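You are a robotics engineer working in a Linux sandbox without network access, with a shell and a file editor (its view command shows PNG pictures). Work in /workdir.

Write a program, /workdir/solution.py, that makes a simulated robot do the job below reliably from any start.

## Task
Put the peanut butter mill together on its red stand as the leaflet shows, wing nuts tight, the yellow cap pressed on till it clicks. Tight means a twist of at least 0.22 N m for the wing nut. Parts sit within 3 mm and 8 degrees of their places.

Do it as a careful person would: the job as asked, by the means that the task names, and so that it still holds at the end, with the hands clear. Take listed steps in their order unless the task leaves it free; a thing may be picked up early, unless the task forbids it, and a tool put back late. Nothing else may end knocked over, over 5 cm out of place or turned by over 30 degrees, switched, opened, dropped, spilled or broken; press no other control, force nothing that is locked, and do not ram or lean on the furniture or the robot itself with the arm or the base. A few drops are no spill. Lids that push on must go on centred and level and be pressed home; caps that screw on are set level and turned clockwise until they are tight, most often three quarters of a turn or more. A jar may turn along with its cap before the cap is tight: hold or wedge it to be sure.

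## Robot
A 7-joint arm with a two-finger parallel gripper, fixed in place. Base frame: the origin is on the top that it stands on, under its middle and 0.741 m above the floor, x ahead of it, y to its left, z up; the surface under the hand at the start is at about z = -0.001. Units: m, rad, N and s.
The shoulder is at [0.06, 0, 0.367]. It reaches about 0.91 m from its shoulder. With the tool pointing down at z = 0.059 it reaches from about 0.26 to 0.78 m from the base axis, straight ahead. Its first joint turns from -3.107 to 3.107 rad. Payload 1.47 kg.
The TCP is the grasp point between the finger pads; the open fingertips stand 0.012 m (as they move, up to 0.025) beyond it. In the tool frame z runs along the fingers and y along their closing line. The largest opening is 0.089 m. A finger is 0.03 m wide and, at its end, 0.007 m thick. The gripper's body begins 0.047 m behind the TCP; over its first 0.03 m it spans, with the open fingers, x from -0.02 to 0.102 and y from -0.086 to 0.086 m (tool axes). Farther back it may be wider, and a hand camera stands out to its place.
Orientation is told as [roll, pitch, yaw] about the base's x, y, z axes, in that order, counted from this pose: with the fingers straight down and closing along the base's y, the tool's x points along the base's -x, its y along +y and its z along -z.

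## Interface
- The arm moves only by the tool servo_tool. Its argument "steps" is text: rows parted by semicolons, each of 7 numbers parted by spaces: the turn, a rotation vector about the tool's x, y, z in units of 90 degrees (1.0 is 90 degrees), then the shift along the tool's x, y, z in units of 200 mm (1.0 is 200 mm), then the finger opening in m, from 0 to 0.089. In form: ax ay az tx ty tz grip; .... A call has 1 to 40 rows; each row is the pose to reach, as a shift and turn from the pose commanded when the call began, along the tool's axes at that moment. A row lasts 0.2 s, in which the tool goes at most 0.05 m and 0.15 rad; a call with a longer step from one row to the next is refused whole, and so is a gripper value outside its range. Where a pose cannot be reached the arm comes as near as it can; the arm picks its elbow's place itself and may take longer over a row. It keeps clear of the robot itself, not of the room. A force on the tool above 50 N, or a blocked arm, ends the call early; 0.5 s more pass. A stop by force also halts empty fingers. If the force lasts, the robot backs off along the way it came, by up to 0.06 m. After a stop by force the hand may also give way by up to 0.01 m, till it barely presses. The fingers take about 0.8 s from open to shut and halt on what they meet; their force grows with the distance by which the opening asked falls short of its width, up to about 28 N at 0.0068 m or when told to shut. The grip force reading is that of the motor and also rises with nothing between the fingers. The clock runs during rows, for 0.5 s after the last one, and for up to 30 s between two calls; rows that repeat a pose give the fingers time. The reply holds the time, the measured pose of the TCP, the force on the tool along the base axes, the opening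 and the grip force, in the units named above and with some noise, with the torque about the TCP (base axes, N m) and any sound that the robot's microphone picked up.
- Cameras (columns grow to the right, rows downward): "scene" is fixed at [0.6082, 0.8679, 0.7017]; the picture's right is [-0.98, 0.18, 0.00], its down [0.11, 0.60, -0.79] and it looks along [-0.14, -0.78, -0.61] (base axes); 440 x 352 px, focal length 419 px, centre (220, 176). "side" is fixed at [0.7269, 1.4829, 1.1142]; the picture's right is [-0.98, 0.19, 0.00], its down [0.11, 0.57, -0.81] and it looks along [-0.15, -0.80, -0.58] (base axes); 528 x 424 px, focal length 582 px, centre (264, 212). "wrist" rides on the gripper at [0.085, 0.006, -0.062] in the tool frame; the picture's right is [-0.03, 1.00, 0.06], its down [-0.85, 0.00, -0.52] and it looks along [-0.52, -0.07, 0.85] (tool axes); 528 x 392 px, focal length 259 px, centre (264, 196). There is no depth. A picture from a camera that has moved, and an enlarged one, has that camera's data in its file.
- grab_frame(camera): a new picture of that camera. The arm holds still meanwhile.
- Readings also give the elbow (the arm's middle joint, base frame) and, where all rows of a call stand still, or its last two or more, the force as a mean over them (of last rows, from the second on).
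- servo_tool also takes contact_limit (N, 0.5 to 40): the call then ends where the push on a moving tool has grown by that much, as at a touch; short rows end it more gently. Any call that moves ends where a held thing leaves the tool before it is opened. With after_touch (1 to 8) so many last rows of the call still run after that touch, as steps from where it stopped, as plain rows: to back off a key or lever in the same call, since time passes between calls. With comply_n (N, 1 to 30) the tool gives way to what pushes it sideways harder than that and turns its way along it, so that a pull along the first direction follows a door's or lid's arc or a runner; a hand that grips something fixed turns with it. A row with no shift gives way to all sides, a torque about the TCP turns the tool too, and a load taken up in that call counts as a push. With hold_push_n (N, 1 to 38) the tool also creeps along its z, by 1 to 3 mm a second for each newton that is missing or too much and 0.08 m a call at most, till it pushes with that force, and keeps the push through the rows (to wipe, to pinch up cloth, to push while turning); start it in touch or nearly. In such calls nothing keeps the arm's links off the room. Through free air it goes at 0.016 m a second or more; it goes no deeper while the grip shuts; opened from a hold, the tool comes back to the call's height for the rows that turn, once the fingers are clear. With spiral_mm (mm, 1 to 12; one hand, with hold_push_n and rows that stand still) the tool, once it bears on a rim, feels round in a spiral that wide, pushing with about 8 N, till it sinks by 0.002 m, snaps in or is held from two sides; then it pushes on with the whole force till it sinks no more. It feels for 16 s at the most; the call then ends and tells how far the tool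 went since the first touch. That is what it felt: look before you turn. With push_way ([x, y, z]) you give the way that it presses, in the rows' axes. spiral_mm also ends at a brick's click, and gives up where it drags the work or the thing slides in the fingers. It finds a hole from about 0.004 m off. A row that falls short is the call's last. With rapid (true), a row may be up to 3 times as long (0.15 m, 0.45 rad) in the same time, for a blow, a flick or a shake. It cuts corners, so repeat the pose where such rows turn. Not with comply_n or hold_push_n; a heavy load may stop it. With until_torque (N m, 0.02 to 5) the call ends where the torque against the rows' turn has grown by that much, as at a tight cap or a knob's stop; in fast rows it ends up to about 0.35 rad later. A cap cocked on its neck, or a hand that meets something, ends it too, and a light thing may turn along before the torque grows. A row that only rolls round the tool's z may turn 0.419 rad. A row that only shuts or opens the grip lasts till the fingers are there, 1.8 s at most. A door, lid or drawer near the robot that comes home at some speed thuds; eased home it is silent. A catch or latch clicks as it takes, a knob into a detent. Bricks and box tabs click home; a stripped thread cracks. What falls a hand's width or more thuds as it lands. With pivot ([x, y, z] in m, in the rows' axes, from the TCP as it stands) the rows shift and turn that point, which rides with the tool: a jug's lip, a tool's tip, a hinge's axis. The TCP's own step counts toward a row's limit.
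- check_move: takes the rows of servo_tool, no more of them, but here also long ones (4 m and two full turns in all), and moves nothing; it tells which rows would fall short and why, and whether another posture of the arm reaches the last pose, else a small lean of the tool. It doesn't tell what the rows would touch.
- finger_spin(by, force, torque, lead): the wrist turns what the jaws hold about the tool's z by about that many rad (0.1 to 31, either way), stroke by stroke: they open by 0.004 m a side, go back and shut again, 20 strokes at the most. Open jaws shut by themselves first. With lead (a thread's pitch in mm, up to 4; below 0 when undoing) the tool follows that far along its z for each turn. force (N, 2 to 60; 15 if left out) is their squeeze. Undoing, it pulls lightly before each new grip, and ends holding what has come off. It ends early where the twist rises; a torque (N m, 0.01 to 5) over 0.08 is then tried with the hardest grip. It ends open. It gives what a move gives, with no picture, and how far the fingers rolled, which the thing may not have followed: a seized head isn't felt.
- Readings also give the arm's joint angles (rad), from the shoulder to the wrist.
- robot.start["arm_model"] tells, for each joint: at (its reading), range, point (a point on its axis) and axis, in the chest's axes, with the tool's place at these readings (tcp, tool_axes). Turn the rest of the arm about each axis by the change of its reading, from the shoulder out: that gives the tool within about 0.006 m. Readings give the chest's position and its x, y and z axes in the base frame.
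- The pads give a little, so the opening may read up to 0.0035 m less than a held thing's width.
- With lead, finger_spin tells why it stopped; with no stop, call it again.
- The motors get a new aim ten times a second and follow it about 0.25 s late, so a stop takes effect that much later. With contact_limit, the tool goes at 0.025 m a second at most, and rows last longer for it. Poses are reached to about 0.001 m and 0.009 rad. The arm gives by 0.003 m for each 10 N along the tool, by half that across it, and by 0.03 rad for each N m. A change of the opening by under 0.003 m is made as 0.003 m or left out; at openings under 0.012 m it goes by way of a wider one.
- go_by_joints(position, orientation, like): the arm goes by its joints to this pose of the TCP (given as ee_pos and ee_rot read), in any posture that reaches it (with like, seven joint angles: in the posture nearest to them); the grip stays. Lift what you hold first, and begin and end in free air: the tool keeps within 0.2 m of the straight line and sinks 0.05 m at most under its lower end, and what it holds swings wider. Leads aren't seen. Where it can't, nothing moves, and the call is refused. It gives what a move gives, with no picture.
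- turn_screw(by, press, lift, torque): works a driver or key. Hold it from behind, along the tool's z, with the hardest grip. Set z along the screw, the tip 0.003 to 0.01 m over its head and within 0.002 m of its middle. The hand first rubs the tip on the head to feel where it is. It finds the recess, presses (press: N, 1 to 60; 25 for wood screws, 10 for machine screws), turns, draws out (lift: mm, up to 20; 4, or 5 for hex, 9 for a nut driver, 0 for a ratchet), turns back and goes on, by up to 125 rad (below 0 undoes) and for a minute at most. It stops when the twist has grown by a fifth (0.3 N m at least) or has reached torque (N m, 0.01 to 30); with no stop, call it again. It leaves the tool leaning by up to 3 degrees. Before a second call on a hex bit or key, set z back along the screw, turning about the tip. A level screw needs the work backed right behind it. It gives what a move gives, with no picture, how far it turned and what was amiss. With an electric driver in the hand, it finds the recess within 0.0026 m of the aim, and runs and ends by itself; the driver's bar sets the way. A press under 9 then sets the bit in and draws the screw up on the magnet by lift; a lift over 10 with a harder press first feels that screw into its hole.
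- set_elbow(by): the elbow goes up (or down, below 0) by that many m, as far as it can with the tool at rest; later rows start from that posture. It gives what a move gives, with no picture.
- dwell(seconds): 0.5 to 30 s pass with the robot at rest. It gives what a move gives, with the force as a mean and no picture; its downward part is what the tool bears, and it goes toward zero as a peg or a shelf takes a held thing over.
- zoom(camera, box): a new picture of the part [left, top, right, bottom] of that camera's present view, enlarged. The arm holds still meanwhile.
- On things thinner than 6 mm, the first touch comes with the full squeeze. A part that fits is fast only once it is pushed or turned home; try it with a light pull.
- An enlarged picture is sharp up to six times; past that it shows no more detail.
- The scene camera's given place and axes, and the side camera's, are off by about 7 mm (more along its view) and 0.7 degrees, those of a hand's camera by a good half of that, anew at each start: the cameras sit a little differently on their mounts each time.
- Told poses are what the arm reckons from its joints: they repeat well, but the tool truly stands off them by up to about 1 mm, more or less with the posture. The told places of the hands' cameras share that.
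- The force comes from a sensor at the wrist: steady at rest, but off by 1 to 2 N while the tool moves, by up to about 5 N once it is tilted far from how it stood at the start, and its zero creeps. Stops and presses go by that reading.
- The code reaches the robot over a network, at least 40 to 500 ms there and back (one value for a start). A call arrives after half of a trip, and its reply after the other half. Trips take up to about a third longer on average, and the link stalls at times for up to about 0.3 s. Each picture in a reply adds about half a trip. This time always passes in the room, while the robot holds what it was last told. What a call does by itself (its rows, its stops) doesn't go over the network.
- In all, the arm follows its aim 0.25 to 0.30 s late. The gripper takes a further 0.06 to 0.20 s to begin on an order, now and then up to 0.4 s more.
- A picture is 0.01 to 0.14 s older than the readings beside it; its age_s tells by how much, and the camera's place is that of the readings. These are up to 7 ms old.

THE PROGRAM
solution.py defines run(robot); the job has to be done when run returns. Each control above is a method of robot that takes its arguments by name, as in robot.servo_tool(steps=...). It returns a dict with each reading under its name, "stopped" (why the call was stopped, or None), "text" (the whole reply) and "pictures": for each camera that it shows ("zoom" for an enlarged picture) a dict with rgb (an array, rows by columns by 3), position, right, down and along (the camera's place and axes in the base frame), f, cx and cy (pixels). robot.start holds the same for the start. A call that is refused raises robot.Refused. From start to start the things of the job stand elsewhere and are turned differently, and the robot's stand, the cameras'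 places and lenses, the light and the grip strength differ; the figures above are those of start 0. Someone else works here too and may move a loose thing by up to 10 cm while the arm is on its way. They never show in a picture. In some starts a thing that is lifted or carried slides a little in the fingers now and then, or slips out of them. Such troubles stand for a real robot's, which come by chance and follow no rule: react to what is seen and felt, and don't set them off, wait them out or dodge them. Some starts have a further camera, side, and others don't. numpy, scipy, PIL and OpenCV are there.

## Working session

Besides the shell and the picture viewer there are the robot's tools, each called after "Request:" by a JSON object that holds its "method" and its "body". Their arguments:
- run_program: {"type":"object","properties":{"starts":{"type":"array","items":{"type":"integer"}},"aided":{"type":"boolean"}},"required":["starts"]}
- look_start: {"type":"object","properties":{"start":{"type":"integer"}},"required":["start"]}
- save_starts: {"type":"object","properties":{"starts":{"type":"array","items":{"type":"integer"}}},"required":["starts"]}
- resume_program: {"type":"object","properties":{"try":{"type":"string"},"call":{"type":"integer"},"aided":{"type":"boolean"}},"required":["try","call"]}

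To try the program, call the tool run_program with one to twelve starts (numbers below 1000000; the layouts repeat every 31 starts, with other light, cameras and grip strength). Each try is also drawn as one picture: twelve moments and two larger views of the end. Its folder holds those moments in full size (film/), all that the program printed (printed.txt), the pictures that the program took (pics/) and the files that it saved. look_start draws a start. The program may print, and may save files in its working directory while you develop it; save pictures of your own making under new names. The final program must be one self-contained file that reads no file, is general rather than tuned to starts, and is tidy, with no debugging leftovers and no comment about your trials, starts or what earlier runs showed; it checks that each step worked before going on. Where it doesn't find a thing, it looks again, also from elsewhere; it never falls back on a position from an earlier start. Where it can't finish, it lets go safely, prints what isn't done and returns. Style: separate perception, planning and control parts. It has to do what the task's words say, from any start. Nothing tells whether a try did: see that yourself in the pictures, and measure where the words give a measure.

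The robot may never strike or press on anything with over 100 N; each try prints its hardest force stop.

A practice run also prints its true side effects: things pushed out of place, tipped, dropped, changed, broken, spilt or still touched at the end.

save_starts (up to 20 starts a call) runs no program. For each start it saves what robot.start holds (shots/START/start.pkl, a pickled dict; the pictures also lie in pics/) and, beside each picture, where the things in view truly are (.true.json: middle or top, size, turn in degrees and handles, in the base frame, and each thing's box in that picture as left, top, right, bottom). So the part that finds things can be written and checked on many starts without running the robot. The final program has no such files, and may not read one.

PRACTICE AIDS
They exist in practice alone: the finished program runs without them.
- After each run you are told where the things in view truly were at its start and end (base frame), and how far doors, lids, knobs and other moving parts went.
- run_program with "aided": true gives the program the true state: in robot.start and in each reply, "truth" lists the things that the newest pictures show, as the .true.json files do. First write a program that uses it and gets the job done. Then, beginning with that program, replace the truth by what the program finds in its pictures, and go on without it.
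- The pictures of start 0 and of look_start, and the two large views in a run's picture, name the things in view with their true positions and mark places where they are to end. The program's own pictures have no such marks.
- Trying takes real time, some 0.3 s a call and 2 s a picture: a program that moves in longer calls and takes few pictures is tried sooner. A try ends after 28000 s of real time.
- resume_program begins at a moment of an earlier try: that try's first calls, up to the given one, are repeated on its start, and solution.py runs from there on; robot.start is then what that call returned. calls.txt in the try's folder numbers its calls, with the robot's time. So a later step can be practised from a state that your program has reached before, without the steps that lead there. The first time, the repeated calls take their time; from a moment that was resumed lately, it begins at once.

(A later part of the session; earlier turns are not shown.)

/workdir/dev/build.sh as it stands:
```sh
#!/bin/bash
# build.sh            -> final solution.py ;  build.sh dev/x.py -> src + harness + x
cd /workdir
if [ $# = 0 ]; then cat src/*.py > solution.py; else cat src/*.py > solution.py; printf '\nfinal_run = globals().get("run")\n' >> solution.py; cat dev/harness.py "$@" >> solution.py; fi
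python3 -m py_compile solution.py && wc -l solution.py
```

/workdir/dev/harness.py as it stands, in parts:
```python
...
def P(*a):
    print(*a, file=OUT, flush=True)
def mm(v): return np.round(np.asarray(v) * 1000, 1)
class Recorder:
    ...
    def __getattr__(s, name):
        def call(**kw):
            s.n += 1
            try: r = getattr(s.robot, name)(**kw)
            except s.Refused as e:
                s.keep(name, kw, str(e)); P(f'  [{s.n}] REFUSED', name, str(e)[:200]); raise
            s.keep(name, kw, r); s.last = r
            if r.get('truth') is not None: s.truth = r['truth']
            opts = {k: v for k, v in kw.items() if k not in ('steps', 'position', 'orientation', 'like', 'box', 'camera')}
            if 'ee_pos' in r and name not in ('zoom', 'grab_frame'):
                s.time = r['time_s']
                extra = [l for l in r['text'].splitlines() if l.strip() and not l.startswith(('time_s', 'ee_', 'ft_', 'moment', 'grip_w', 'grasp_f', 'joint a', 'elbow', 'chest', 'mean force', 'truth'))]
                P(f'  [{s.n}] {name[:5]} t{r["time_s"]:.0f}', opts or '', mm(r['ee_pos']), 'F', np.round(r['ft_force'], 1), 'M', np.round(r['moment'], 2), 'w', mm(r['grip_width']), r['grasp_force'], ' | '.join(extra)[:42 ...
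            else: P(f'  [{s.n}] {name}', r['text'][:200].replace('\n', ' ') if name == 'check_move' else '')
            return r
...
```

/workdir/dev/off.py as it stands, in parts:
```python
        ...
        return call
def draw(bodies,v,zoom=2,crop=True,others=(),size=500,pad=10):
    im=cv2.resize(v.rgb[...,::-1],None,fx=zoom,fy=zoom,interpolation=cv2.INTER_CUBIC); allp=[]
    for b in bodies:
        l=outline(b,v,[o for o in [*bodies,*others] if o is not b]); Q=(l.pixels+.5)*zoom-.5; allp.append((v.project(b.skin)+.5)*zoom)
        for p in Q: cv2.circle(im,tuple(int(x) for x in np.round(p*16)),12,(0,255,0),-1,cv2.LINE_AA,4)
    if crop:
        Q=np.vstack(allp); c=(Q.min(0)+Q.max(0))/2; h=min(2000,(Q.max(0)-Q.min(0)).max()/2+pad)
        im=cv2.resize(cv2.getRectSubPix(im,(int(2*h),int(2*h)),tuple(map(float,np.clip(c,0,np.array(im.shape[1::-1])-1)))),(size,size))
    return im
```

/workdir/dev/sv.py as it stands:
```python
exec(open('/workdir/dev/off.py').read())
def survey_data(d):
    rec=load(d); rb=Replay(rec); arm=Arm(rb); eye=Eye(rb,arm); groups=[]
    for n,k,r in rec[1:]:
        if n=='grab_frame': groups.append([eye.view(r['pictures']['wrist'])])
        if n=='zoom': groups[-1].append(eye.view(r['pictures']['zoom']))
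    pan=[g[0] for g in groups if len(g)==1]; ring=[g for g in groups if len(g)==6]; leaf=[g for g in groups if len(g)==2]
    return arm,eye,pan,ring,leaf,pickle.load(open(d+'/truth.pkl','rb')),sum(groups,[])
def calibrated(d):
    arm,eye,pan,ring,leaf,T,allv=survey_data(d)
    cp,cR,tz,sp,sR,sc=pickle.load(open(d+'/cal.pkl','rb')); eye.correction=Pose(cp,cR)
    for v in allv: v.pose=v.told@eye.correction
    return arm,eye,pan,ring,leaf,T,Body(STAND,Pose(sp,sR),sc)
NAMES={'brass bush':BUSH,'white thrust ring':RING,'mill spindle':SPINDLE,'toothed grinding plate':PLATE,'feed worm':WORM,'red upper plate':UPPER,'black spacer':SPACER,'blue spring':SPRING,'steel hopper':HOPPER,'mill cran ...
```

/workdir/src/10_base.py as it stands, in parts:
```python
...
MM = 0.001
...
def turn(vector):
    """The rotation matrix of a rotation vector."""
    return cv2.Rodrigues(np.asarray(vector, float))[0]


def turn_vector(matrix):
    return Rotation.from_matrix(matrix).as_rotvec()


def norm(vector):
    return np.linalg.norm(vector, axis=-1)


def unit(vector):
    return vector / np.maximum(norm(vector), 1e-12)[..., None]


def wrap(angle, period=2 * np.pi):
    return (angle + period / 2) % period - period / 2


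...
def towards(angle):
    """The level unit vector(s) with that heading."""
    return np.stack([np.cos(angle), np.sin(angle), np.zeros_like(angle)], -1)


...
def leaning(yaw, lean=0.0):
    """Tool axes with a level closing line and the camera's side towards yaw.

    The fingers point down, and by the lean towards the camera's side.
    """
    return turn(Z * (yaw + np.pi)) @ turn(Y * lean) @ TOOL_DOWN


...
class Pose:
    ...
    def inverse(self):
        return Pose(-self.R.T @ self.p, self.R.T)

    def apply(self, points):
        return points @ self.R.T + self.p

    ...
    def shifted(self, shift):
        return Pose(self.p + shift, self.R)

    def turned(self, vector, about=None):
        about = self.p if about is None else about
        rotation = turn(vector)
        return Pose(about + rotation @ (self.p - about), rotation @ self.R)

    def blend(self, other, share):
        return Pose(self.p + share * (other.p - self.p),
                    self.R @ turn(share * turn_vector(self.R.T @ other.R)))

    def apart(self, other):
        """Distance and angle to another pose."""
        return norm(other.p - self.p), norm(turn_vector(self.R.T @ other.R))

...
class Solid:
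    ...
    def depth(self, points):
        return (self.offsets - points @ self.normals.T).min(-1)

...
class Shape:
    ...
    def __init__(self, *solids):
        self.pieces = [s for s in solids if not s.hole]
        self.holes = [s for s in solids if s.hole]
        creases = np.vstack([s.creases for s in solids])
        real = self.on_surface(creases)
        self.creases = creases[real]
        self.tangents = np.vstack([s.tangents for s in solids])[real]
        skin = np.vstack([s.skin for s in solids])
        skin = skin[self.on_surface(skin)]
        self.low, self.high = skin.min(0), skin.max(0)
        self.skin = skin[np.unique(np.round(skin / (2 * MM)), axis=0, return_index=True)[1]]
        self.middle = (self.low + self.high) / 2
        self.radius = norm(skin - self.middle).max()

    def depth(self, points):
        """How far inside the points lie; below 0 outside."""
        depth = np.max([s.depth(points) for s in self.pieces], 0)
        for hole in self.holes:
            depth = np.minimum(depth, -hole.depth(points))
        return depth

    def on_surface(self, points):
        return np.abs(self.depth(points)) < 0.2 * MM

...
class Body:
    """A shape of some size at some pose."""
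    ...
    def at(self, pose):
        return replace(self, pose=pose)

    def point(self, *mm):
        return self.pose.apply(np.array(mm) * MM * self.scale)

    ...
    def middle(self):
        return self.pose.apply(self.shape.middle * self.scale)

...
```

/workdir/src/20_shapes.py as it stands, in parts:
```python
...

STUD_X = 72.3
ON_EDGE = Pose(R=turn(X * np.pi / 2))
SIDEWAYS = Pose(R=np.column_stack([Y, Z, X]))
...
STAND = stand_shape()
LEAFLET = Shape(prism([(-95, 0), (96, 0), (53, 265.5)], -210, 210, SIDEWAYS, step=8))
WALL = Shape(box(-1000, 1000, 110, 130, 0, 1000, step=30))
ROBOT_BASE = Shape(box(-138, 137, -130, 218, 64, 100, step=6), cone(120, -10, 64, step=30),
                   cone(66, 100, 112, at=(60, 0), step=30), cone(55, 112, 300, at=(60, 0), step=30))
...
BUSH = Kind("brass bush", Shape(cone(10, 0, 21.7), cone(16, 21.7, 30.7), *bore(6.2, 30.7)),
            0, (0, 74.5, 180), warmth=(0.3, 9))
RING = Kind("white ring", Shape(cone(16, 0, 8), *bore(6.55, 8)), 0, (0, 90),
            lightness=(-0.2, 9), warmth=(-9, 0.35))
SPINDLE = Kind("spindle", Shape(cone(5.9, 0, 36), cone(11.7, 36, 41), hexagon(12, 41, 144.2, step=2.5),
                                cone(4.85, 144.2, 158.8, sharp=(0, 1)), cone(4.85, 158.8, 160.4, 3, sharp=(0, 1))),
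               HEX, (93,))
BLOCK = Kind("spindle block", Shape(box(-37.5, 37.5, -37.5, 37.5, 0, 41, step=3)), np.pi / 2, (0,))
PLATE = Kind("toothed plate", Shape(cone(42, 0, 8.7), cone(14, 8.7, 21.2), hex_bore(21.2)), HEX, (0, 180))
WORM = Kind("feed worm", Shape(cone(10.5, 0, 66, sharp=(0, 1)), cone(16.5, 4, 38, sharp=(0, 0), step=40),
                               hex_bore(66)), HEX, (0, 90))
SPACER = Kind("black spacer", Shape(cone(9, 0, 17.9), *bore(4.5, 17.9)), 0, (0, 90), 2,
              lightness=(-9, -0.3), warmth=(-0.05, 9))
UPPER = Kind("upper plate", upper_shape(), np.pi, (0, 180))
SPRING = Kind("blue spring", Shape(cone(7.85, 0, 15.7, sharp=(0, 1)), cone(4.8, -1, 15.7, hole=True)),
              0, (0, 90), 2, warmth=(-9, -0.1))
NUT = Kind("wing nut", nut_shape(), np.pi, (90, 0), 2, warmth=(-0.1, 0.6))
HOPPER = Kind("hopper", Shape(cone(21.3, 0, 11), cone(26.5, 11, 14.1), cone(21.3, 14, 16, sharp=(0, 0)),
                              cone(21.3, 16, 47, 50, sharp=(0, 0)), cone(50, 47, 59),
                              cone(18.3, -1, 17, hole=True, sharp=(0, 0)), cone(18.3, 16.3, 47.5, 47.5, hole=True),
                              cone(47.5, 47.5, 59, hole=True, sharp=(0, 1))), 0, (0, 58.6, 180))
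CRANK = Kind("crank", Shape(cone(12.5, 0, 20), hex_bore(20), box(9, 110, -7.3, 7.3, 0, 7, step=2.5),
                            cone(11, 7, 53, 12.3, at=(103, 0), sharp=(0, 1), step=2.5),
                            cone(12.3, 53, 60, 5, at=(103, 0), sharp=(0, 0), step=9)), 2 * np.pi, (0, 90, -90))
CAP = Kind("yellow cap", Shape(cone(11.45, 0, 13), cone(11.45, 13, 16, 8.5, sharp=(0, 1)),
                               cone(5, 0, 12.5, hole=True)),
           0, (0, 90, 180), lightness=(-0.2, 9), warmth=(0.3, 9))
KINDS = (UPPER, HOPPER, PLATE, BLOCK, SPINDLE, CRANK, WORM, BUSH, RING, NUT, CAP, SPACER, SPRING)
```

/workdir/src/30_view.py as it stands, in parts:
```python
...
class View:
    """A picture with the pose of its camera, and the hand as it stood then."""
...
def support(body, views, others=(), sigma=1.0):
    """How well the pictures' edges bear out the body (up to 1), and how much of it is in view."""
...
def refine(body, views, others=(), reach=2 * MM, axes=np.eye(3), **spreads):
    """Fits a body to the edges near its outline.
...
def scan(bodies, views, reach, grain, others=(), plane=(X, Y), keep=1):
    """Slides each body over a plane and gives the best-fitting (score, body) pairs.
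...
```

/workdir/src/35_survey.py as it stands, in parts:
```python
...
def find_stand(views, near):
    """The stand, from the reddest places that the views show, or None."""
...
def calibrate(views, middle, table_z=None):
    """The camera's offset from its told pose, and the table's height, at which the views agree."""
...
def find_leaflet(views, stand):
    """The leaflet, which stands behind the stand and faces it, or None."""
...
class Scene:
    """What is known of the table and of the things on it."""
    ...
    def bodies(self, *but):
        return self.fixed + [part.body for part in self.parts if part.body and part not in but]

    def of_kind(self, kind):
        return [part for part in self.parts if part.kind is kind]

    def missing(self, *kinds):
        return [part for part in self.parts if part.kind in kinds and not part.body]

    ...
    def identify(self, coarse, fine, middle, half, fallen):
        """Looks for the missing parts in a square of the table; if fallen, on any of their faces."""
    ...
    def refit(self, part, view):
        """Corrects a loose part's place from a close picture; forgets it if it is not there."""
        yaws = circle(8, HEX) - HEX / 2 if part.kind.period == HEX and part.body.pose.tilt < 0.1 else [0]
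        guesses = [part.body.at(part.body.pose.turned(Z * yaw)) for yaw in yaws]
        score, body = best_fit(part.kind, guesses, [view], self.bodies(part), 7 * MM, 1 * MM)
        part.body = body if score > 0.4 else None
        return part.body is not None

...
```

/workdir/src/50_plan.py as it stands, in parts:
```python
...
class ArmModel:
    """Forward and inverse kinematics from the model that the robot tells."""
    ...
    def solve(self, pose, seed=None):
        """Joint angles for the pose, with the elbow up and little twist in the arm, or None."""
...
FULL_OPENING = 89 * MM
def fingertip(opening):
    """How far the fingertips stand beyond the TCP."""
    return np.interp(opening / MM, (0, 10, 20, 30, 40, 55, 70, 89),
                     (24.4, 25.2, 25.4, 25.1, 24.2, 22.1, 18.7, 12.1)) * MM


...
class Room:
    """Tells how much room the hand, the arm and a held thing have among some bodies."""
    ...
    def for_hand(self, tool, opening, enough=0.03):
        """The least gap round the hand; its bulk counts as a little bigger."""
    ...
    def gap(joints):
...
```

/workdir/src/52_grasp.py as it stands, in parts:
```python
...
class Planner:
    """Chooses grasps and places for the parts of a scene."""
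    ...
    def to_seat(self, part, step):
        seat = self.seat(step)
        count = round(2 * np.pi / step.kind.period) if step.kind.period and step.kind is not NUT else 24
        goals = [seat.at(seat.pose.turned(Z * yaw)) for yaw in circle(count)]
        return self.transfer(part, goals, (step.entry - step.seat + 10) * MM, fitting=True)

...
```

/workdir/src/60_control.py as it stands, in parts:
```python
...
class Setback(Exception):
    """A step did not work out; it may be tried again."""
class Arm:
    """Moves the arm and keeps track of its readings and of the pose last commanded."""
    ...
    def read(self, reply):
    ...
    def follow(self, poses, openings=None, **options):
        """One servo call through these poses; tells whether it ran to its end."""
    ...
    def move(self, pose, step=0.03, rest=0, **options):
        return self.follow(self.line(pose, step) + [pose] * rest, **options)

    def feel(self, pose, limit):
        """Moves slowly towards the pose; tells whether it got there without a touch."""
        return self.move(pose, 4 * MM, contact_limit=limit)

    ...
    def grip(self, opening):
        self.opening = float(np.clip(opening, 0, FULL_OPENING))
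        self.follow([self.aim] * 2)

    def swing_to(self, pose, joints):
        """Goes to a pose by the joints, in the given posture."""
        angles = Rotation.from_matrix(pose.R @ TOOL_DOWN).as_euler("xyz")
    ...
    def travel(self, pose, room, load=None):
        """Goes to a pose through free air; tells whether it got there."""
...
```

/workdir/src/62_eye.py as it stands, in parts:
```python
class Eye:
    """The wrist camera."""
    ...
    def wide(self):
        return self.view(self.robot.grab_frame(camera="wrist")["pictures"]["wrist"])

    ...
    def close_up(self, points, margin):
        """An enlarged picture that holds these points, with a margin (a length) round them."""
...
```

```bash
cd /workdir && python3 - <<'E'
p='/workdir/src/10_base.py'; s=open(p).read()
s=s.replace('''        skin = skin[self.on_surface(skin)]
''','''        backed = np.maximum(self.depth(skin + 0.5 * MM * Z), self.depth(skin - 0.5 * MM * Z)) > -0.3 * MM
        skin = skin[self.on_surface(skin) & backed]
''')
open(p,'w').write(s)
E
ls -d runs/010* | OMP_NUM_THREADS=1 xargs -P2 -n1 python3 dev/t15.py
```

```text
runs/010_start0 16 s
  wing nut  NONE 1s
runs/010_start11 21 s
  blue spring  NONE 4s
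runs/010_start19 15 s

runs/010_start12 23 s
  black spacer [l0.00 y-164 c0.5 > l0.00 y41 c0.0 =0.7] NOROUTE01 2s
  upper plate [l0.00 y0 c0.4 > l0.00 y6 c0.0 =0.7][l0.67 y-84 c0.0 > l0.67 y65 c0.2 =1.1] 7s
  crank  NONE 3s
runs/010_start22 13 s
  wing nut [l-0.20 y-29 c0.0 > l-0.20 y-77 c0.0 =0.7][l1.10 y104 c0.0 > l-0.47 y-3 c0.0 =1.9] NOROUTE10[l0.00 y86 c0.0 > l0.00 y-6 c0.0 =0.6] NOROUTE01 1s
  wing nut [l0.00 y-32 c0.2 > l0.00 y-77 c0.0 =0.5][l1.10 y104 c0.0 > l-0.47 y-3 c0.0 =1.9] NOROUTE10[l0.00 y86 c0.0 > l0.00 y1 c0.0 =0.6] NOROUTE01 1s
runs/010_start23 14 s
  black spacer [l-0.20 y-39 c0.4 > l-0.20 y2 c0.0 =0.8][l0.00 y2 c0.0 > l0.00 y-136 c0.0 =0.1] 4s
  yellow cap [l-0.40 y-31 c0.3 > l-0.40 y2 c0.0 =1.5] NOROUTE00[l0.00 y2 c0.0 > l0.00 y5 c0.0 =0.4] 2s
runs/010_start25 13 s

runs/010_start28 22 s
  black spacer [l-0.40 y-13 c0.5 > l-0.40 y5 c0.0 =1.1] NOROUTE01[l0.00 y5 c0.0 > l0.00 y23 c0.0 =0.0] 4s
  black spacer [l0.40 y-129 c0.1 > l0.40 y-79 c0.0 =0.6][l0.00 y-4 c0.0 > l0.00 y-144 c0.1 =0.2] 4s
  upper plate [l0.00 y2 c0.5 > l0.00 y2 c0.0 =0.7][l0.67 y2 c0.0 > l0.67 y74 c0.1 =1.1] 5s
  wing nut [l1.10 y77 c0.3 > l-0.47 y30 c0.0 =2.3] NOROUTE10[l0.00 y-57 c0.0 > l0.00 y4 c0.0 =0.5] NOROUTE01 1s
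runs/010_start3 19 s
  black spacer [l-0.40 y-11 c0.2 > l-0.40 y2 c0.0 =0.9][l0.00 y2 c0.0 > l0.00 y30 c0.0 =0.0] 4s
  black spacer [l0.20 y-113 c0.1 > l0.20 y-102 c0.0 =0.4] NOROUTE00 1s
  upper plate [l0.00 y9 c0.4 > l0.00 y7 c0.0 =0.6] NOROUTE10[l0.80 y-7 c0.0 > l0.80 y82 c0.1 =1.1] 5s
  wing nut  NONE 1s
runs/010_start4 17 s
  upper plate [l0.00 y-7 c0.5 > l0.00 y3 c0.0 =0.7][l0.80 y78 c0.0 > l0.80 y47 c0.0 =1.0] 5s
  crank  NONE 2s
runs/010_start7 14 s
  upper plate [l0.00 y-7 c0.4 > l0.00 y3 c0.0 =0.6][l0.80 y-11 c0.0 > l0.80 y-57 c0.1 =1.1] 5s
runs/010_start9 17 s
  black spacer [l-0.40 y-106 c0.1 > l-0.40 y0 c0.0 =0.9][l0.00 y0 c0.0 > l0.00 y-126 c0.0 =0.1] 2s
  upper plate [l0.00 y-3 c0.3 > l0.00 y0 c0.0 =0.6][l0.80 y-76 c0.0 > l0.80 y59 c0.2 =1.2] 5s
  blue spring [l-0.40 y134 c0.9 > l-0.40 y5 c0.0 =1.9][l0.00 y5 c0.0 > l0.00 y6 c0.0 =0.1] 2s
```

```bash
cd /workdir && cat > src/64_scout.py <<'E'
class Scout:
    """Takes the camera round the table."""

    def __init__(self, arm, eye):
        self.arm, self.eye = arm, eye

    def sweep(self, angles):
        """The angles in the order that spares the wrist a long turn."""
        return angles[::-1] if self.arm.joints[6] < 0 else angles

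    def pan(self, height):
        """Wide pictures all round the hand's place."""
        place, views = np.r_[self.arm.tool.p[:2], height], []
        for angle in self.sweep((-2.36, -0.79, 0.79, 2.36)):
            pose = Pose(place, leaning(self.arm.model.bearing(place) + angle))
            joints = self.arm.model.solve(pose)
            if joints is not None and self.arm.swing_to(pose, joints):
                views.append(self.eye.wide())
        return views

    def circle(self, middle, radius, height, angles, room):
        """Stops with the camera looking down from each of some places round the middle."""
        mount, bearing = self.eye.mount, self.arm.model.bearing(middle)
        down = np.arctan2(-mount.R[0, 2], mount.R[2, 2])
        self.arm.grip(FULL_OPENING)
        for angle in self.sweep(angles):
            place = middle + radius * towards(bearing + angle) + height * Z
            for share, lean in ((0.6, down), (0.3, down), (0.6, 0.25), (0.3, 0.25), (0.3, 0.8)):
                axes = leaning(bearing + share * angle, lean)
                pose = Pose(place - axes @ mount.p, axes)
                if room.for_hand(pose, FULL_OPENING) > 0.025 and self.arm.travel(pose, room):
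                    yield
                    break

    def fit_stand(self, stand, wides, close_ups, others, table_z=None):
        """Corrects the camera's mount in all these views, and the stand with it."""
        self.eye.correction, table_z = calibrate(wides, stand.pose.p, table_z)
        for view in (*close_ups, *others):
            view.pose = view.told @ self.eye.correction
        stand = stand.at(Pose(np.r_[stand.pose.p[:2], table_z], stand.pose.R))
        guesses = [replace(stand, scale=scale) for scale in np.arange(0.88, 1.07, 0.02)]
        stand = scan(guesses, close_ups, 0.015, 2 * MM)[0][1]
        return refine(stand, close_ups, reach=3 * MM, x=0.01, y=0.01, yaw=0.1, scale=0.05)

    def touch_bowl(self, stand, room):
        """The height of the bowl's floor, by touch."""
        arm, opening = self.arm, 0.03
        floor = stand.point(0, 0, BOWL_FLOOR) + fingertip(opening) * Z
        bearing = arm.model.bearing(floor)
        pose = Pose(floor, leaning(bearing + wrap(stand.pose.yaw + np.pi / 2 - bearing, np.pi)))
        arm.grip(opening)
        if not (arm.travel(pose.shifted(0.11 * Z), room) and arm.move(pose.shifted(0.015 * Z))):
            raise Setback("the stand is out of reach")
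        if arm.feel(pose.shifted(-0.015 * Z), 2.5):
            raise Setback("the stand's bowl is not where it was seen")
        height = arm.tool.p[2] - fingertip(arm.width)
        arm.move(pose.shifted(0.11 * Z))
        return height

    def survey(self):
        """Finds the stand, the leaflet and the parts, and corrects the camera's mount."""
        pan, stand = [], None
        for height in (0.42, 0.52, 0.33):
            if not stand:
                pan += self.pan(height)
                stand = find_stand(pan, self.arm.tool.p)
        if not stand:
            raise Setback("the red stand is not to be seen")
        behind = stand.pose @ Pose(0.3 * Y)
        room = Room([stand, Body(LEAFLET, behind), Body(WALL, behind), Body(ROBOT_BASE, Pose())],
                    stand.pose.p[2], self.eye.mount)
        wides, quarters, close_ups = [], [], []
        for _ in self.circle(stand.pose.p, 0.2, 0.56, (-2.6, -1.57, -0.52, 0.52, 1.57, 2.6), room):
            wides.append(self.eye.wide())
            quarters += self.eye.quarters()
            close_ups.append(self.eye.close_up(stand.skin[::20], 0.008))
        if len(wides) < 2:
            raise Setback("the camera cannot be taken round the stand")
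        stand = self.fit_stand(stand, pan + wides, close_ups, quarters)
        table_z = self.touch_bowl(stand, room) - BOWL_FLOOR * stand.scale * MM
        stand = self.fit_stand(stand, pan + wides, close_ups, quarters, table_z)
        scene = Scene(stand, find_leaflet(pan + wides, stand) or Body(LEAFLET, behind), wides)
        scene.identify(wides, quarters, stand.pose.p, 0.55, fallen=False)
        return scene


E
python3 - <<'E'
p='/workdir/src/20_shapes.py'; s=open(p).read()
s=s.replace("STUD_X = 72.3\n","STUD_X, BOWL_FLOOR = 72.3, 66.0\n")
open(p,'w').write(s)
p='/workdir/src/60_control.py'; s=open(p).read()
s=s.replace('''        self.opening = float(np.clip(opening, 0, FULL_OPENING))
        self.follow([self.aim] * 2)
''','''        opening = float(np.clip(opening, 0, FULL_OPENING))
        if abs(opening - self.opening) > 1 * MM:
            self.opening = opening
            self.follow([self.aim] * 2)
''')
open(p,'w').write(s)
E
grep -n "find_leaflet" dev/*.py | head -3
cat > dev/ck.py <<'E'
import base64, zlib
def dumps(scene, arm, eye, **extra):
    B = lambda b: b and (b.pose.p, b.pose.R, b.scale)
    return dict(stand=B(scene.stand), leaflet=B(scene.fixed[1]), corners=scene.corners, parts=[(B(p.body), p.fitted) for p in scene.parts],
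                corr=(eye.correction.p, eye.correction.R), mount=(eye.told_mount.p, eye.told_mount.R), lens=(eye.lens.f, eye.lens.centre, eye.lens.size),
                aim=(arm.aim.p, arm.aim.R), opening=arm.opening, model={k: (v.p, v.R) if isinstance(v, Pose) else v for k, v in vars(arm.model).items()}, **extra)
def checkpoint(robot, name, scene, arm, eye, **extra):
    robot.dwell(seconds=0.5)
    pickle.dump(dumps(scene, arm, eye, call=robot.n, **extra), open(f'ck_{name}.pkl', 'wb')); P('CK', name, robot.n)
def restore_scene(c):
    B = lambda s, b: b and Body(s, Pose(b[0], b[1]), b[2])
    global find_table_edge
    keep = find_table_edge; find_table_edge = lambda *a: c['corners']
    scene = Scene(B(STAND, c['stand']), B(LEAFLET, c['leaflet']), None); find_table_edge = keep
    for p, (b, f) in zip(scene.parts, c['parts']): p.body, p.fitted = B(p.kind.shape, b), f
    model = ArmModel.__new__(ArmModel); vars(model).update(c['model']); model.tool = Pose(*model.tool)
    return scene, model, Pose(*c['mount']) @ Pose(*c['corr'])
def restore(robot, c):
    scene, model, _ = restore_scene(c)
    arm = Arm.__new__(Arm); arm.robot, arm.model, arm.opening, arm.aim = robot, model, c['opening'], Pose(*c['aim']); arm.read(robot.start)
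    eye = Eye.__new__(Eye); eye.robot, eye.arm, eye.told_mount, eye.correction = robot, arm, Pose(*c['mount']), Pose(*c['corr'])
    eye.lens = View.__new__(View); eye.lens.f, eye.lens.centre, eye.lens.size = c['lens']
    robot.n = c['call']
    return scene, arm, eye
NAMES = {'brass bush':BUSH,'white thrust ring':RING,'mill spindle':SPINDLE,'toothed grinding plate':PLATE,'feed worm':WORM,'red upper plate':UPPER,'black spacer':SPACER,'blue spring':SPRING,'steel hopper':HOPPER,'mill crank':CRANK,'wing nut':NUT,'yellow end cap':CAP,'spindle block':BLOCK}
def true_of(robot, kind, near):
    tt = [t for t in robot.truth or () if NAMES.get(t['name']) is kind]
    if not tt: return None
    t = min(tt, key=lambda t: norm(t['centre'] - near))
    return f"d{mm(t['centre'] - near)} yaw {t['yaw']} tilt {t['tilt']}"
E
cat > dev/e7.py <<'E'
def main(robot):
    arm = Arm(robot); eye = Eye(robot, arm)
    scene = Scout(arm, eye).survey()
    P('stand', mm(scene.stand.pose.p), scene.scale, 'missing', [p.kind.name for p in scene.missing(*KINDS)])
    checkpoint(robot, 's', scene, arm, eye)
E
dev/build.sh dev/ck.py dev/e7.py
```

```text
dev/t10.py:6:    t=time.time(); L=find_leaflet(W,s); t1=time.time()-t; Lt=[t for t in T if t['name']=='leaflet'][0]
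1639 solution.py
```

Request:
{"method": "run_program", "body": {"starts": [19,13], "aided": true}}

```text
start 19: the program ran to its end; ended at 71 s after 56 calls; force stops 0; side effects: none; picture: runs/011_start19/film.png
truly, at the start (base frame, m): brass bush middle [0.602, 0.037, 0.013], turned 76.0 degrees; white thrust ring middle [0.484, 0.108, 0.002], turned -115.0 degrees; mill spindle middle [0.321, -0.018, 0.079], turned -93.0 degrees; toothed grinding plate middle [0.644, -0.205, 0.008], turned -96.0 degrees; feed worm middle [0.237, -0.16, 0.029], turned -67.0 degrees; red upper plate middle [0.715, -0.052, 0.01], turned -19.0 degrees; black spacer middle [0.585, -0.23, 0.007], turned 52.0 degrees; blue spring middle [0.269, 0.135, 0.006], turned 50.0 degrees; black spacer middle [0.796, -0.144, 0.007], turned 139.0 degrees; blue spring middle [0.75, -0.162, 0.006], turned -6.0 degrees; steel hopper middle [0.471, -0.3, 0.026], turned 85.0 degrees; mill crank middle [0.767, 0.138, 0.027], turned 87.0 degrees; wing nut middle [0.593, 0.137, 0.006], turned -7.0 degrees; wing nut middle [0.293, -0.125, 0.006], turned 101.0 degrees; yellow end cap middle [0.488, -0.221, 0.006], turned 52.0 degrees; spindle block middle [0.321, -0.018, 0.018], turned -5.0 degrees
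truly, at the end (base frame, m): brass bush middle [0.602, 0.037, 0.013], turned 76.0 degrees; white thrust ring middle [0.484, 0.108, 0.002], turned -115.0 degrees; mill spindle middle [0.321, -0.018, 0.079], turned -93.0 degrees; toothed grinding plate middle [0.644, -0.205, 0.008], turned -96.0 degrees; feed worm middle [0.237, -0.16, 0.029], turned -67.0 degrees; red upper plate middle [0.715, -0.052, 0.01], turned -19.0 degrees; black spacer middle [0.585, -0.23, 0.007], turned 52.0 degrees; blue spring middle [0.269, 0.135, 0.006], turned 50.0 degrees; black spacer middle [0.796, -0.144, 0.007], turned 139.0 degrees; blue spring middle [0.75, -0.162, 0.006], turned -6.0 degrees; steel hopper middle [0.471, -0.3, 0.026], turned 85.0 degrees; mill crank middle [0.767, 0.138, 0.027], turned 87.0 degrees; wing nut middle [0.593, 0.137, 0.006], turned -7.0 degrees; wing nut middle [0.293, -0.125, 0.006], turned 101.0 degrees; yellow end cap middle [0.488, -0.221, 0.006], turned 52.0 degrees; spindle block middle [0.321, -0.018, 0.018], turned -5.0 degrees
calls 56 real 88 cpu 35 sim 71.0

start 13: the program ran to its end; ended at 84 s after 56 calls; force stops 0; side effects: none; picture: runs/011_start13/film.png
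truly, at the start (base frame, m): brass bush middle [0.44, 0.456, 0.014], turned 126.0 degrees; white thrust ring middle [0.504, 0.39, 0.003], turned -4.0 degrees; mill spindle middle [0.313, 0.255, 0.08], turned 118.0 degrees; toothed grinding plate middle [0.429, 0.146, 0.009], turned -142.0 degrees; feed worm middle [0.412, 0.253, 0.03], turned 18.0 degrees; red upper plate middle [0.74, 0.311, 0.011], turned 2.0 degrees; black spacer middle [0.679, 0.051, 0.008], turned 90.0 degrees; blue spring middle [0.699, 0.168, 0.007], turned -81.0 degrees; black spacer middle [0.569, 0.19, 0.008], turned 59.0 degrees; blue spring middle [0.495, 0.14, 0.007], turned 149.0 degrees; steel hopper middle [0.295, 0.384, 0.027], turned -172.0 degrees; mill crank middle [0.615, 0.382, 0.028], turned -70.0 degrees; wing nut middle [0.413, 0.024, 0.007], turned -157.0 degrees; wing nut middle [0.494, 0.451, 0.007], turned 178.0 degrees; yellow end cap middle [0.185, 0.196, 0.007], turned -134.0 degrees; spindle block middle [0.313, 0.255, 0.019], turned -22.0 degrees
truly, at the end (base frame, m): brass bush middle [0.44, 0.456, 0.014], turned 126.0 degrees; white thrust ring middle [0.504, 0.39, 0.003], turned -4.0 degrees; mill spindle middle [0.313, 0.255, 0.08], turned 118.0 degrees; toothed grinding plate middle [0.429, 0.146, 0.009], turned -142.0 degrees; feed worm middle [0.412, 0.253, 0.03], turned 18.0 degrees; red upper plate middle [0.74, 0.311, 0.011], turned 2.0 degrees; black spacer middle [0.679, 0.051, 0.008], turned 90.0 degrees; blue spring middle [0.699, 0.168, 0.007], turned -81.0 degrees; black spacer middle [0.569, 0.19, 0.008], turned 59.0 degrees; blue spring middle [0.495, 0.14, 0.007], turned 149.0 degrees; steel hopper middle [0.295, 0.384, 0.027], turned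 -172.0 degrees; mill crank middle [0.615, 0.382, 0.028], turned -70.0 degrees; wing nut middle [0.413, 0.024, 0.007], turned -157.0 degrees; wing nut middle [0.494, 0.451, 0.007], turned 178.0 degrees; yellow end cap middle [0.185, 0.196, 0.007], turned -134.0 degrees; spindle block middle [0.313, 0.255, 0.019], turned -22.0 degrees
calls 56 real 88 cpu 29 sim 84.1
```

```bash
cd /workdir && grep -v 'zoom\|grab' runs/011_start19/out.txt | cut -c1-260; tail -3 runs/011_start13/out.txt | cut -c1-200
```

```text
  [1] go_by t2  [428.5  29.8 420.4] F [-0.1 -0.3  0. ] M [ 0.05 -0.03  0.01] w 88.8 0.0 
  [3] go_by t5  [428.3  29.3 420.2] F [ 0.  -0.1  0. ] M [0.01 0.   0.01] w 88.8 0.0 
  [5] go_by t8  [427.9  29.5 419.8] F [ 0.1 -0.1 -0.1] M [0.02 0.01 0.01] w 88.8 0.1 
  [7] go_by t10  [428.   29.9 420.2] F [-0.2 -0.2 -0.3] M [ 0.01 -0.04  0.01] w 88.8 0.0 
  [9] go_by t16  [358.1 -85.4 466.8] F [-0.7  0.3  0.6] M [ 0.   -0.07  0.07] w 88.8 0.0 
  [16] go_by t18  [ 488.3 -202.8  466.5] F [-0.4  0.6  0.4] M [-0.06 -0.04  0.02] w 88.8 0.0 
  [23] go_by t21  [ 648.3 -140.3  466.6] F [-0.2  0.4  0.2] M [-0.04 -0.02 -0.02] w 88.8 0.0 
  [30] go_by t24  [662.1  26.2 466.8] F [ 0.5 -0.2 -0.4] M [0.03 0.03 0.02] w 88.8 0.0 
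  [37] go_by t27  [513.1 116.  467. ] F [ 0.8 -0.5 -0.8] M [0.11 0.04 0.07] w 88.8 0.1 
  [44] go_by t29  [358.7  21.2 467.4] F [ 0.8 -0.9 -1.1] M [0.18 0.08 0.08] w 88.8 0.0 
  [51] servo t35  [358.7  21.4 467.3] F [ 0.9 -1.  -1.1] M [0.19 0.09 0.08] w 30.4 0.0 joints allow a turn about the tool's z of: [5.76, -3.316]
  [52] go_by t40  [533.  -51.4 196.2] F [-0.1 -0.2  0.1] M [ 0.02 -0.02  0.02] w 30.4 0.1 
  [53] servo t41  [532.7 -51.8 100.6] F [ 0.1 -0.2  0.1] M [ 0.02 -0.01  0.01] w 30.4 0.0 joints allow a turn about the tool's z of: [2.269, -5.236]
  [54] servo t43 {'contact_limit': 2.5} [532.7 -51.   85.6] F [ 0.2 -0.1  0.6] M [0.   0.03 0.01] w 30.4 0.1 joints allow a turn about the tool's z of: [2.269, -5.236] | stopped in row 6: the force on the tool changed by as much as was asked; the commanded pos
  [55] servo t44  [532.4 -51.9 195.2] F [-0.3 -0.1 -0.3] M [ 0.02 -0.04  0.01] w 30.4 0.1 joints allow a turn about the tool's z of: [1.745, -5.236]
stand [532.2 -51.2  -1.8] 0.9425084010152214 missing []
  [56] dwell t71 {'seconds': 0.5} [532.5 -51.7 196.2] F [ 0.  -0.1  0. ] M [0.02 0.   0.01] w 30.4 0.0 
CK s 56
stand [531.7 272.7  -0.5] 0.9543773485689978 missing []
  [56] dwell t84 {'seconds': 0.5} [531.7 272.7 197.3] F [-0.1 -0.4 -0.2] M [ 0.06 -0.02  0.01] w 30.4 0.1 
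CK s 56
```

```bash
cd /workdir && cat > src/37_inhand.py <<'E'
# =============================================================================
# Perception: the part in the hand, and its place on the mill
# =============================================================================

def level_axes(tool):
    """Towards the camera's side, along the closing line, and up."""
    across = unit(tool.R[:, 1] * [1, 1, 0])
    return np.column_stack([np.cross(across, Z), across, Z])


def locate_held(kind, body, view, others):
    """Where the picture shows a held part that should be as the body is, or None."""
    axes = level_axes(view.hand.pose)
    fit = refine(body, [view], others, 1.5 * MM, axes, x=1 * MM, y=1 * MM, z=0.1 * MM, pitch=0.004, yaw=0.1)
    score = support(fit, [view], others)[0]
    pads = view.hand.pose.apply(0.02 * Z)
    guesses = [body.at(body.pose.turned(axes[:, 1] * angle, pads)) for angle in np.arange(-0.3, 0.31, 0.05)]
    for _, guess in scan(guesses, [view], 0.012, 0.8 * MM, others, axes.T[::2], keep=2):
        slid = refine(guess, [view], others, 1 * MM, axes, x=3 * MM, y=1 * MM, z=3 * MM, pitch=0.1, yaw=0.1)
        slid_score = support(slid, [view], others)[0] - 0.05
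        if slid_score > score:
            fit, score = slid, slid_score
    return fit if score > 0.4 else None


E
cat > src/66_fitter.py <<'E'
class Fitter:
    """Takes parts from the table and puts them on the mill."""

    def __init__(self, arm, eye, scene):
        self.arm, self.eye, self.scene = arm, eye, scene
        self.planner = Planner(arm.model, scene, eye.mount)
        self.held = None

    def go(self, pose, *carried):
        distance, angle = self.arm.aim.apart(pose)
        if distance < 0.012 and angle < 0.06:
            arrived = self.arm.move(pose)
        else:
            arrived = self.arm.travel(pose, self.planner.room(*carried), self.held)
        if not arrived:
            raise Setback("the arm did not get through")

    def approach(self, part, make_plan):
        """Goes over the part and looks at it closely; gives the transfer that suits it."""
        for _ in range(4):
            plan = make_plan()
            if not plan:
                raise Setback(f"no way to take the {part.kind.name}")
            self.arm.grip(max(plan.source.opening, 0.0))
            self.go(plan.source.path[-1])
            before = part.body.pose
            if not self.scene.refit(part, self.eye.close_up(part.body.skin, 0.012)):
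                raise Setback(f"the {part.kind.name} is not where it was")
            shift, angle = before.apart(part.body.pose)
            if shift < 4 * MM and angle < 0.05:
                change = part.body.pose @ before.inverse()
                plan.source.path = [change @ pose for pose in plan.source.path]
                return plan
        raise Setback(f"the {part.kind.name} does not keep still")

    def take(self, part, plan):
        arm, (grasp, risen, clear) = self.arm, plan.source.path
        near = risen.blend(clear, 0.25)
        if not (arm.move(near) and arm.follow([risen, grasp, grasp], contact_limit=5)):
            arm.move(clear)
            raise Setback(f"the fingers met something over the {part.kind.name}")
        arm.grip(plan.width - 8 * MM)
        if abs(arm.width - plan.width) > 4 * MM:
            arm.grip(plan.source.opening)
            arm.follow([risen, near, clear])
            raise Setback(f"the {part.kind.name} is not between the fingers")
        self.held = part.body.at(arm.tool.inverse() @ part.body.pose)
        arm.move(risen, 0.015)
        arm.move(clear)

    def in_hand(self, part):
        """Looks at the held part; gives the view."""
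        arm = self.arm
        body = self.held.at(arm.tool @ self.held.pose)
        view = self.eye.close_up(body.skin, 0.01)
        body = locate_held(part.kind, body, view, self.scene.bodies(part))
        if not body:
            raise Setback(f"the {part.kind.name} is no longer in the hand")
        self.held = body.at(arm.tool.inverse() @ body.pose)
        return view

    def tool_for(self, pose):
        """The pose to command so that the held part's foot is at the pose's place."""
        return self.arm.aim.shifted(pose.p - Pose(self.arm.aim.p, self.arm.tool.R).apply(self.held.pose.p))


E
cat > dev/res.sh <<'E'
#!/bin/bash
# res.sh runs/NNN_x/ck_name.pkl dev/x.py : build with an embedded checkpoint CK
cd /workdir
python3 -c "
import base64,pickle,sys
b=open('$1','rb').read(); print('CK = pickle.loads(base64.b64decode(%r))'%base64.b64encode(b)); print('call',pickle.loads(b)['call'],file=sys.stderr)" > /tmp/ck_embed.py
shift; dev/build.sh dev/ck.py /tmp/ck_embed.py "$@"
E
chmod +x dev/res.sh
python3 - <<'E'
s=open('/workdir/dev/off.py').read(); d=s[s.index('def draw('):]
open('/workdir/dev/ck.py','a').write(d+'''
def shot(robot, name, bodies, view, others=()):
    cv2.imwrite(f'o_{robot.n:04d}_{name.replace(" ", "_")}.jpg', draw(bodies, view, 1, False, others))
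def pdiff(a, b, axes=np.eye(3)): return f'{mm((b.p - a.p) @ axes)} {np.round(np.degrees(turn_vector(b.R @ a.R.T) @ axes), 1)}'
''')
E
cat > dev/e8.py <<'E'
def main(robot):
    scene, arm, eye = restore(robot, CK); F = Fitter(arm, eye, scene); pl = F.planner
    for k, step in list(enumerate(STEPS))[CK.get('k', 0):10]:
        part = [p for p in scene.of_kind(step.kind) if not p.fitted][0]; P('=====', step.kind.name)
        b0 = part.body
        plan = F.approach(part, lambda: pl.to_seat(part, step)); P('refit', pdiff(b0.pose, part.body.pose), true_of(robot, step.kind, part.body.middle))
        F.take(part, plan); P('width', mm(plan.width), 'grasp err', pdiff(plan.source.path[0], F.held.pose and part.body.pose @ F.held.pose.inverse()))
        end, hover, clear = plan.target.path
        F.go(clear, part); arm.move(hover.shifted(.01 * Z), rest=2); ax = level_axes(arm.tool)
        h0 = F.held; v = F.in_hand(part); body = F.held.at(arm.tool @ F.held.pose)
        P('inhand', pdiff(arm.tool @ h0.pose, body.pose, ax), support(body, [v]), true_of(robot, step.kind, body.middle)); shot(robot, 'held', [body], v)
        sp = scene.of_kind(SPINDLE)[0]
        host = sp.body if step.entry == SPINDLE_TOP else scene.stand
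        mouth = scene.stand.point(step.x, 0, step.entry); v = eye.close_up(mouth, .03)
        oth = [b for b in scene.bodies(part) if b is not host] + [body]
        fit = refine(host, [v], oth, 1.5 * MM, x=2 * MM, y=2 * MM); P('host', pdiff(host.pose, fit.pose, ax), support(fit, [v], oth)); shot(robot, 'host', [fit], v, oth)
        seat = plan.goal.pose.shifted((fit.pose.p - scene.stand.pose.p) * [1, 1, 0])
        t = F.tool_for(seat); rise = (step.entry - step.seat) * MM * scene.scale
        arm.move(t.shifted((rise + .004) * Z), rest=2); P('off', mm(((arm.tool @ F.held.pose).p - seat.p) @ ax))
        arm.feel(t.shifted(-.004 * Z), 6); gap = (arm.tool @ F.held.pose).p - seat.p; P('gap', mm(gap @ ax), 'rise', mm(rise))
        if gap[2] > .003: checkpoint(robot, f'stuck', scene, arm, eye, k=k, held=(F.held.pose.p, F.held.pose.R), seat=(seat.p, seat.R)); eye.wide(); eye.close_up(mouth, .03); return
        arm.grip(plan.target.opening); F.held = None; part.body, part.fitted = plan.goal, True
        arm.move(hover); arm.move(clear)
        v = eye.close_up(part.body.skin, .01); oth = scene.bodies(part)
        fit = refine(part.body, [v], oth, x=2 * MM, y=2 * MM, yaw=.1); P('after', pdiff(part.body.pose, fit.pose, ax), support(fit, [v], oth), true_of(robot, step.kind, part.body.middle)); shot(robot, 'after', [fit], v, oth)
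        checkpoint(robot, f'{k + 1}', scene, arm, eye, k=k + 1)
E
sed -i "s/'mean force', 'truth'))/'mean force', 'truth', 'joints allow'))/" dev/harness.py
dev/res.sh runs/011_start19/ck_s.pkl dev/e8.py
```

```text
1765 solution.pycall 56
```

Request:
{"method": "resume_program", "body": {"try": "011_start19", "call": 56, "aided": true}}

```text
start 19: the program ran to its end; ended at 162 s after 70 calls; force stops 0; side effects: pm burr is still touched; picture: runs/012_start19/film.png
truly, at the start (base frame, m): brass bush middle [0.602, 0.037, 0.013], turned 76.0 degrees; white thrust ring middle [0.484, 0.108, 0.002], turned -115.0 degrees; mill spindle middle [0.321, -0.018, 0.079], turned -93.0 degrees; toothed grinding plate middle [0.644, -0.205, 0.008], turned -96.0 degrees; feed worm middle [0.237, -0.16, 0.029], turned -67.0 degrees; red upper plate middle [0.715, -0.052, 0.01], turned -19.0 degrees; black spacer middle [0.585, -0.23, 0.007], turned 52.0 degrees; blue spring middle [0.269, 0.135, 0.006], turned 50.0 degrees; black spacer middle [0.796, -0.144, 0.007], turned 139.0 degrees; blue spring middle [0.75, -0.162, 0.006], turned -6.0 degrees; steel hopper middle [0.471, -0.3, 0.026], turned 85.0 degrees; mill crank middle [0.767, 0.138, 0.027], turned 87.0 degrees; wing nut middle [0.593, 0.137, 0.006], turned -7.0 degrees; wing nut middle [0.293, -0.125, 0.006], turned 101.0 degrees; yellow end cap middle [0.488, -0.221, 0.006], turned 52.0 degrees; spindle block middle [0.321, -0.018, 0.018], turned -5.0 degrees
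truly, at the end (base frame, m): brass bush middle [0.531, -0.051, 0.054], turned 77.0 degrees; white thrust ring middle [0.532, -0.051, 0.073], turned -126.0 degrees; mill spindle middle [0.531, -0.051, 0.118], turned -119.0 degrees; toothed grinding plate middle [0.644, -0.205, 0.079], turned -96.0 degrees; feed worm middle [0.237, -0.16, 0.029], turned -67.0 degrees; red upper plate middle [0.715, -0.052, 0.01], turned -19.0 degrees; black spacer middle [0.585, -0.23, 0.007], turned 52.0 degrees; blue spring middle [0.269, 0.135, 0.006], turned 50.0 degrees; black spacer middle [0.796, -0.144, 0.007], turned 139.0 degrees; blue spring middle [0.75, -0.162, 0.006], turned -6.0 degrees; steel hopper middle [0.471, -0.3, 0.026], turned 85.0 degrees; mill crank middle [0.767, 0.138, 0.027], turned 87.0 degrees; wing nut middle [0.593, 0.137, 0.006], turned -7.0 degrees; wing nut middle [0.293, -0.125, 0.006], turned 101.0 degrees; yellow end cap middle [0.488, -0.221, 0.006], turned 52.0 degrees; spindle block middle [0.321, -0.018, 0.018], turned -5.0 degrees
Traceback (most recent call last):
  File "solution.py", line 1693, in run
    try: main(r)
         ~~~~^^^
  File "solution.py", line 1748, in main
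    F.go(clear, part); arm.move(hover.shifted(.01 * Z), rest=2); ax = level_axes(arm.tool)
    ~~~~^^^^^^^^^^^^^
  File "solution.py", line 1605, in go
    raise Setback("the arm did not get through")
<run_path>.Setback: the arm did not get through

calls 126 real 86 cpu 7 sim 162.0
```

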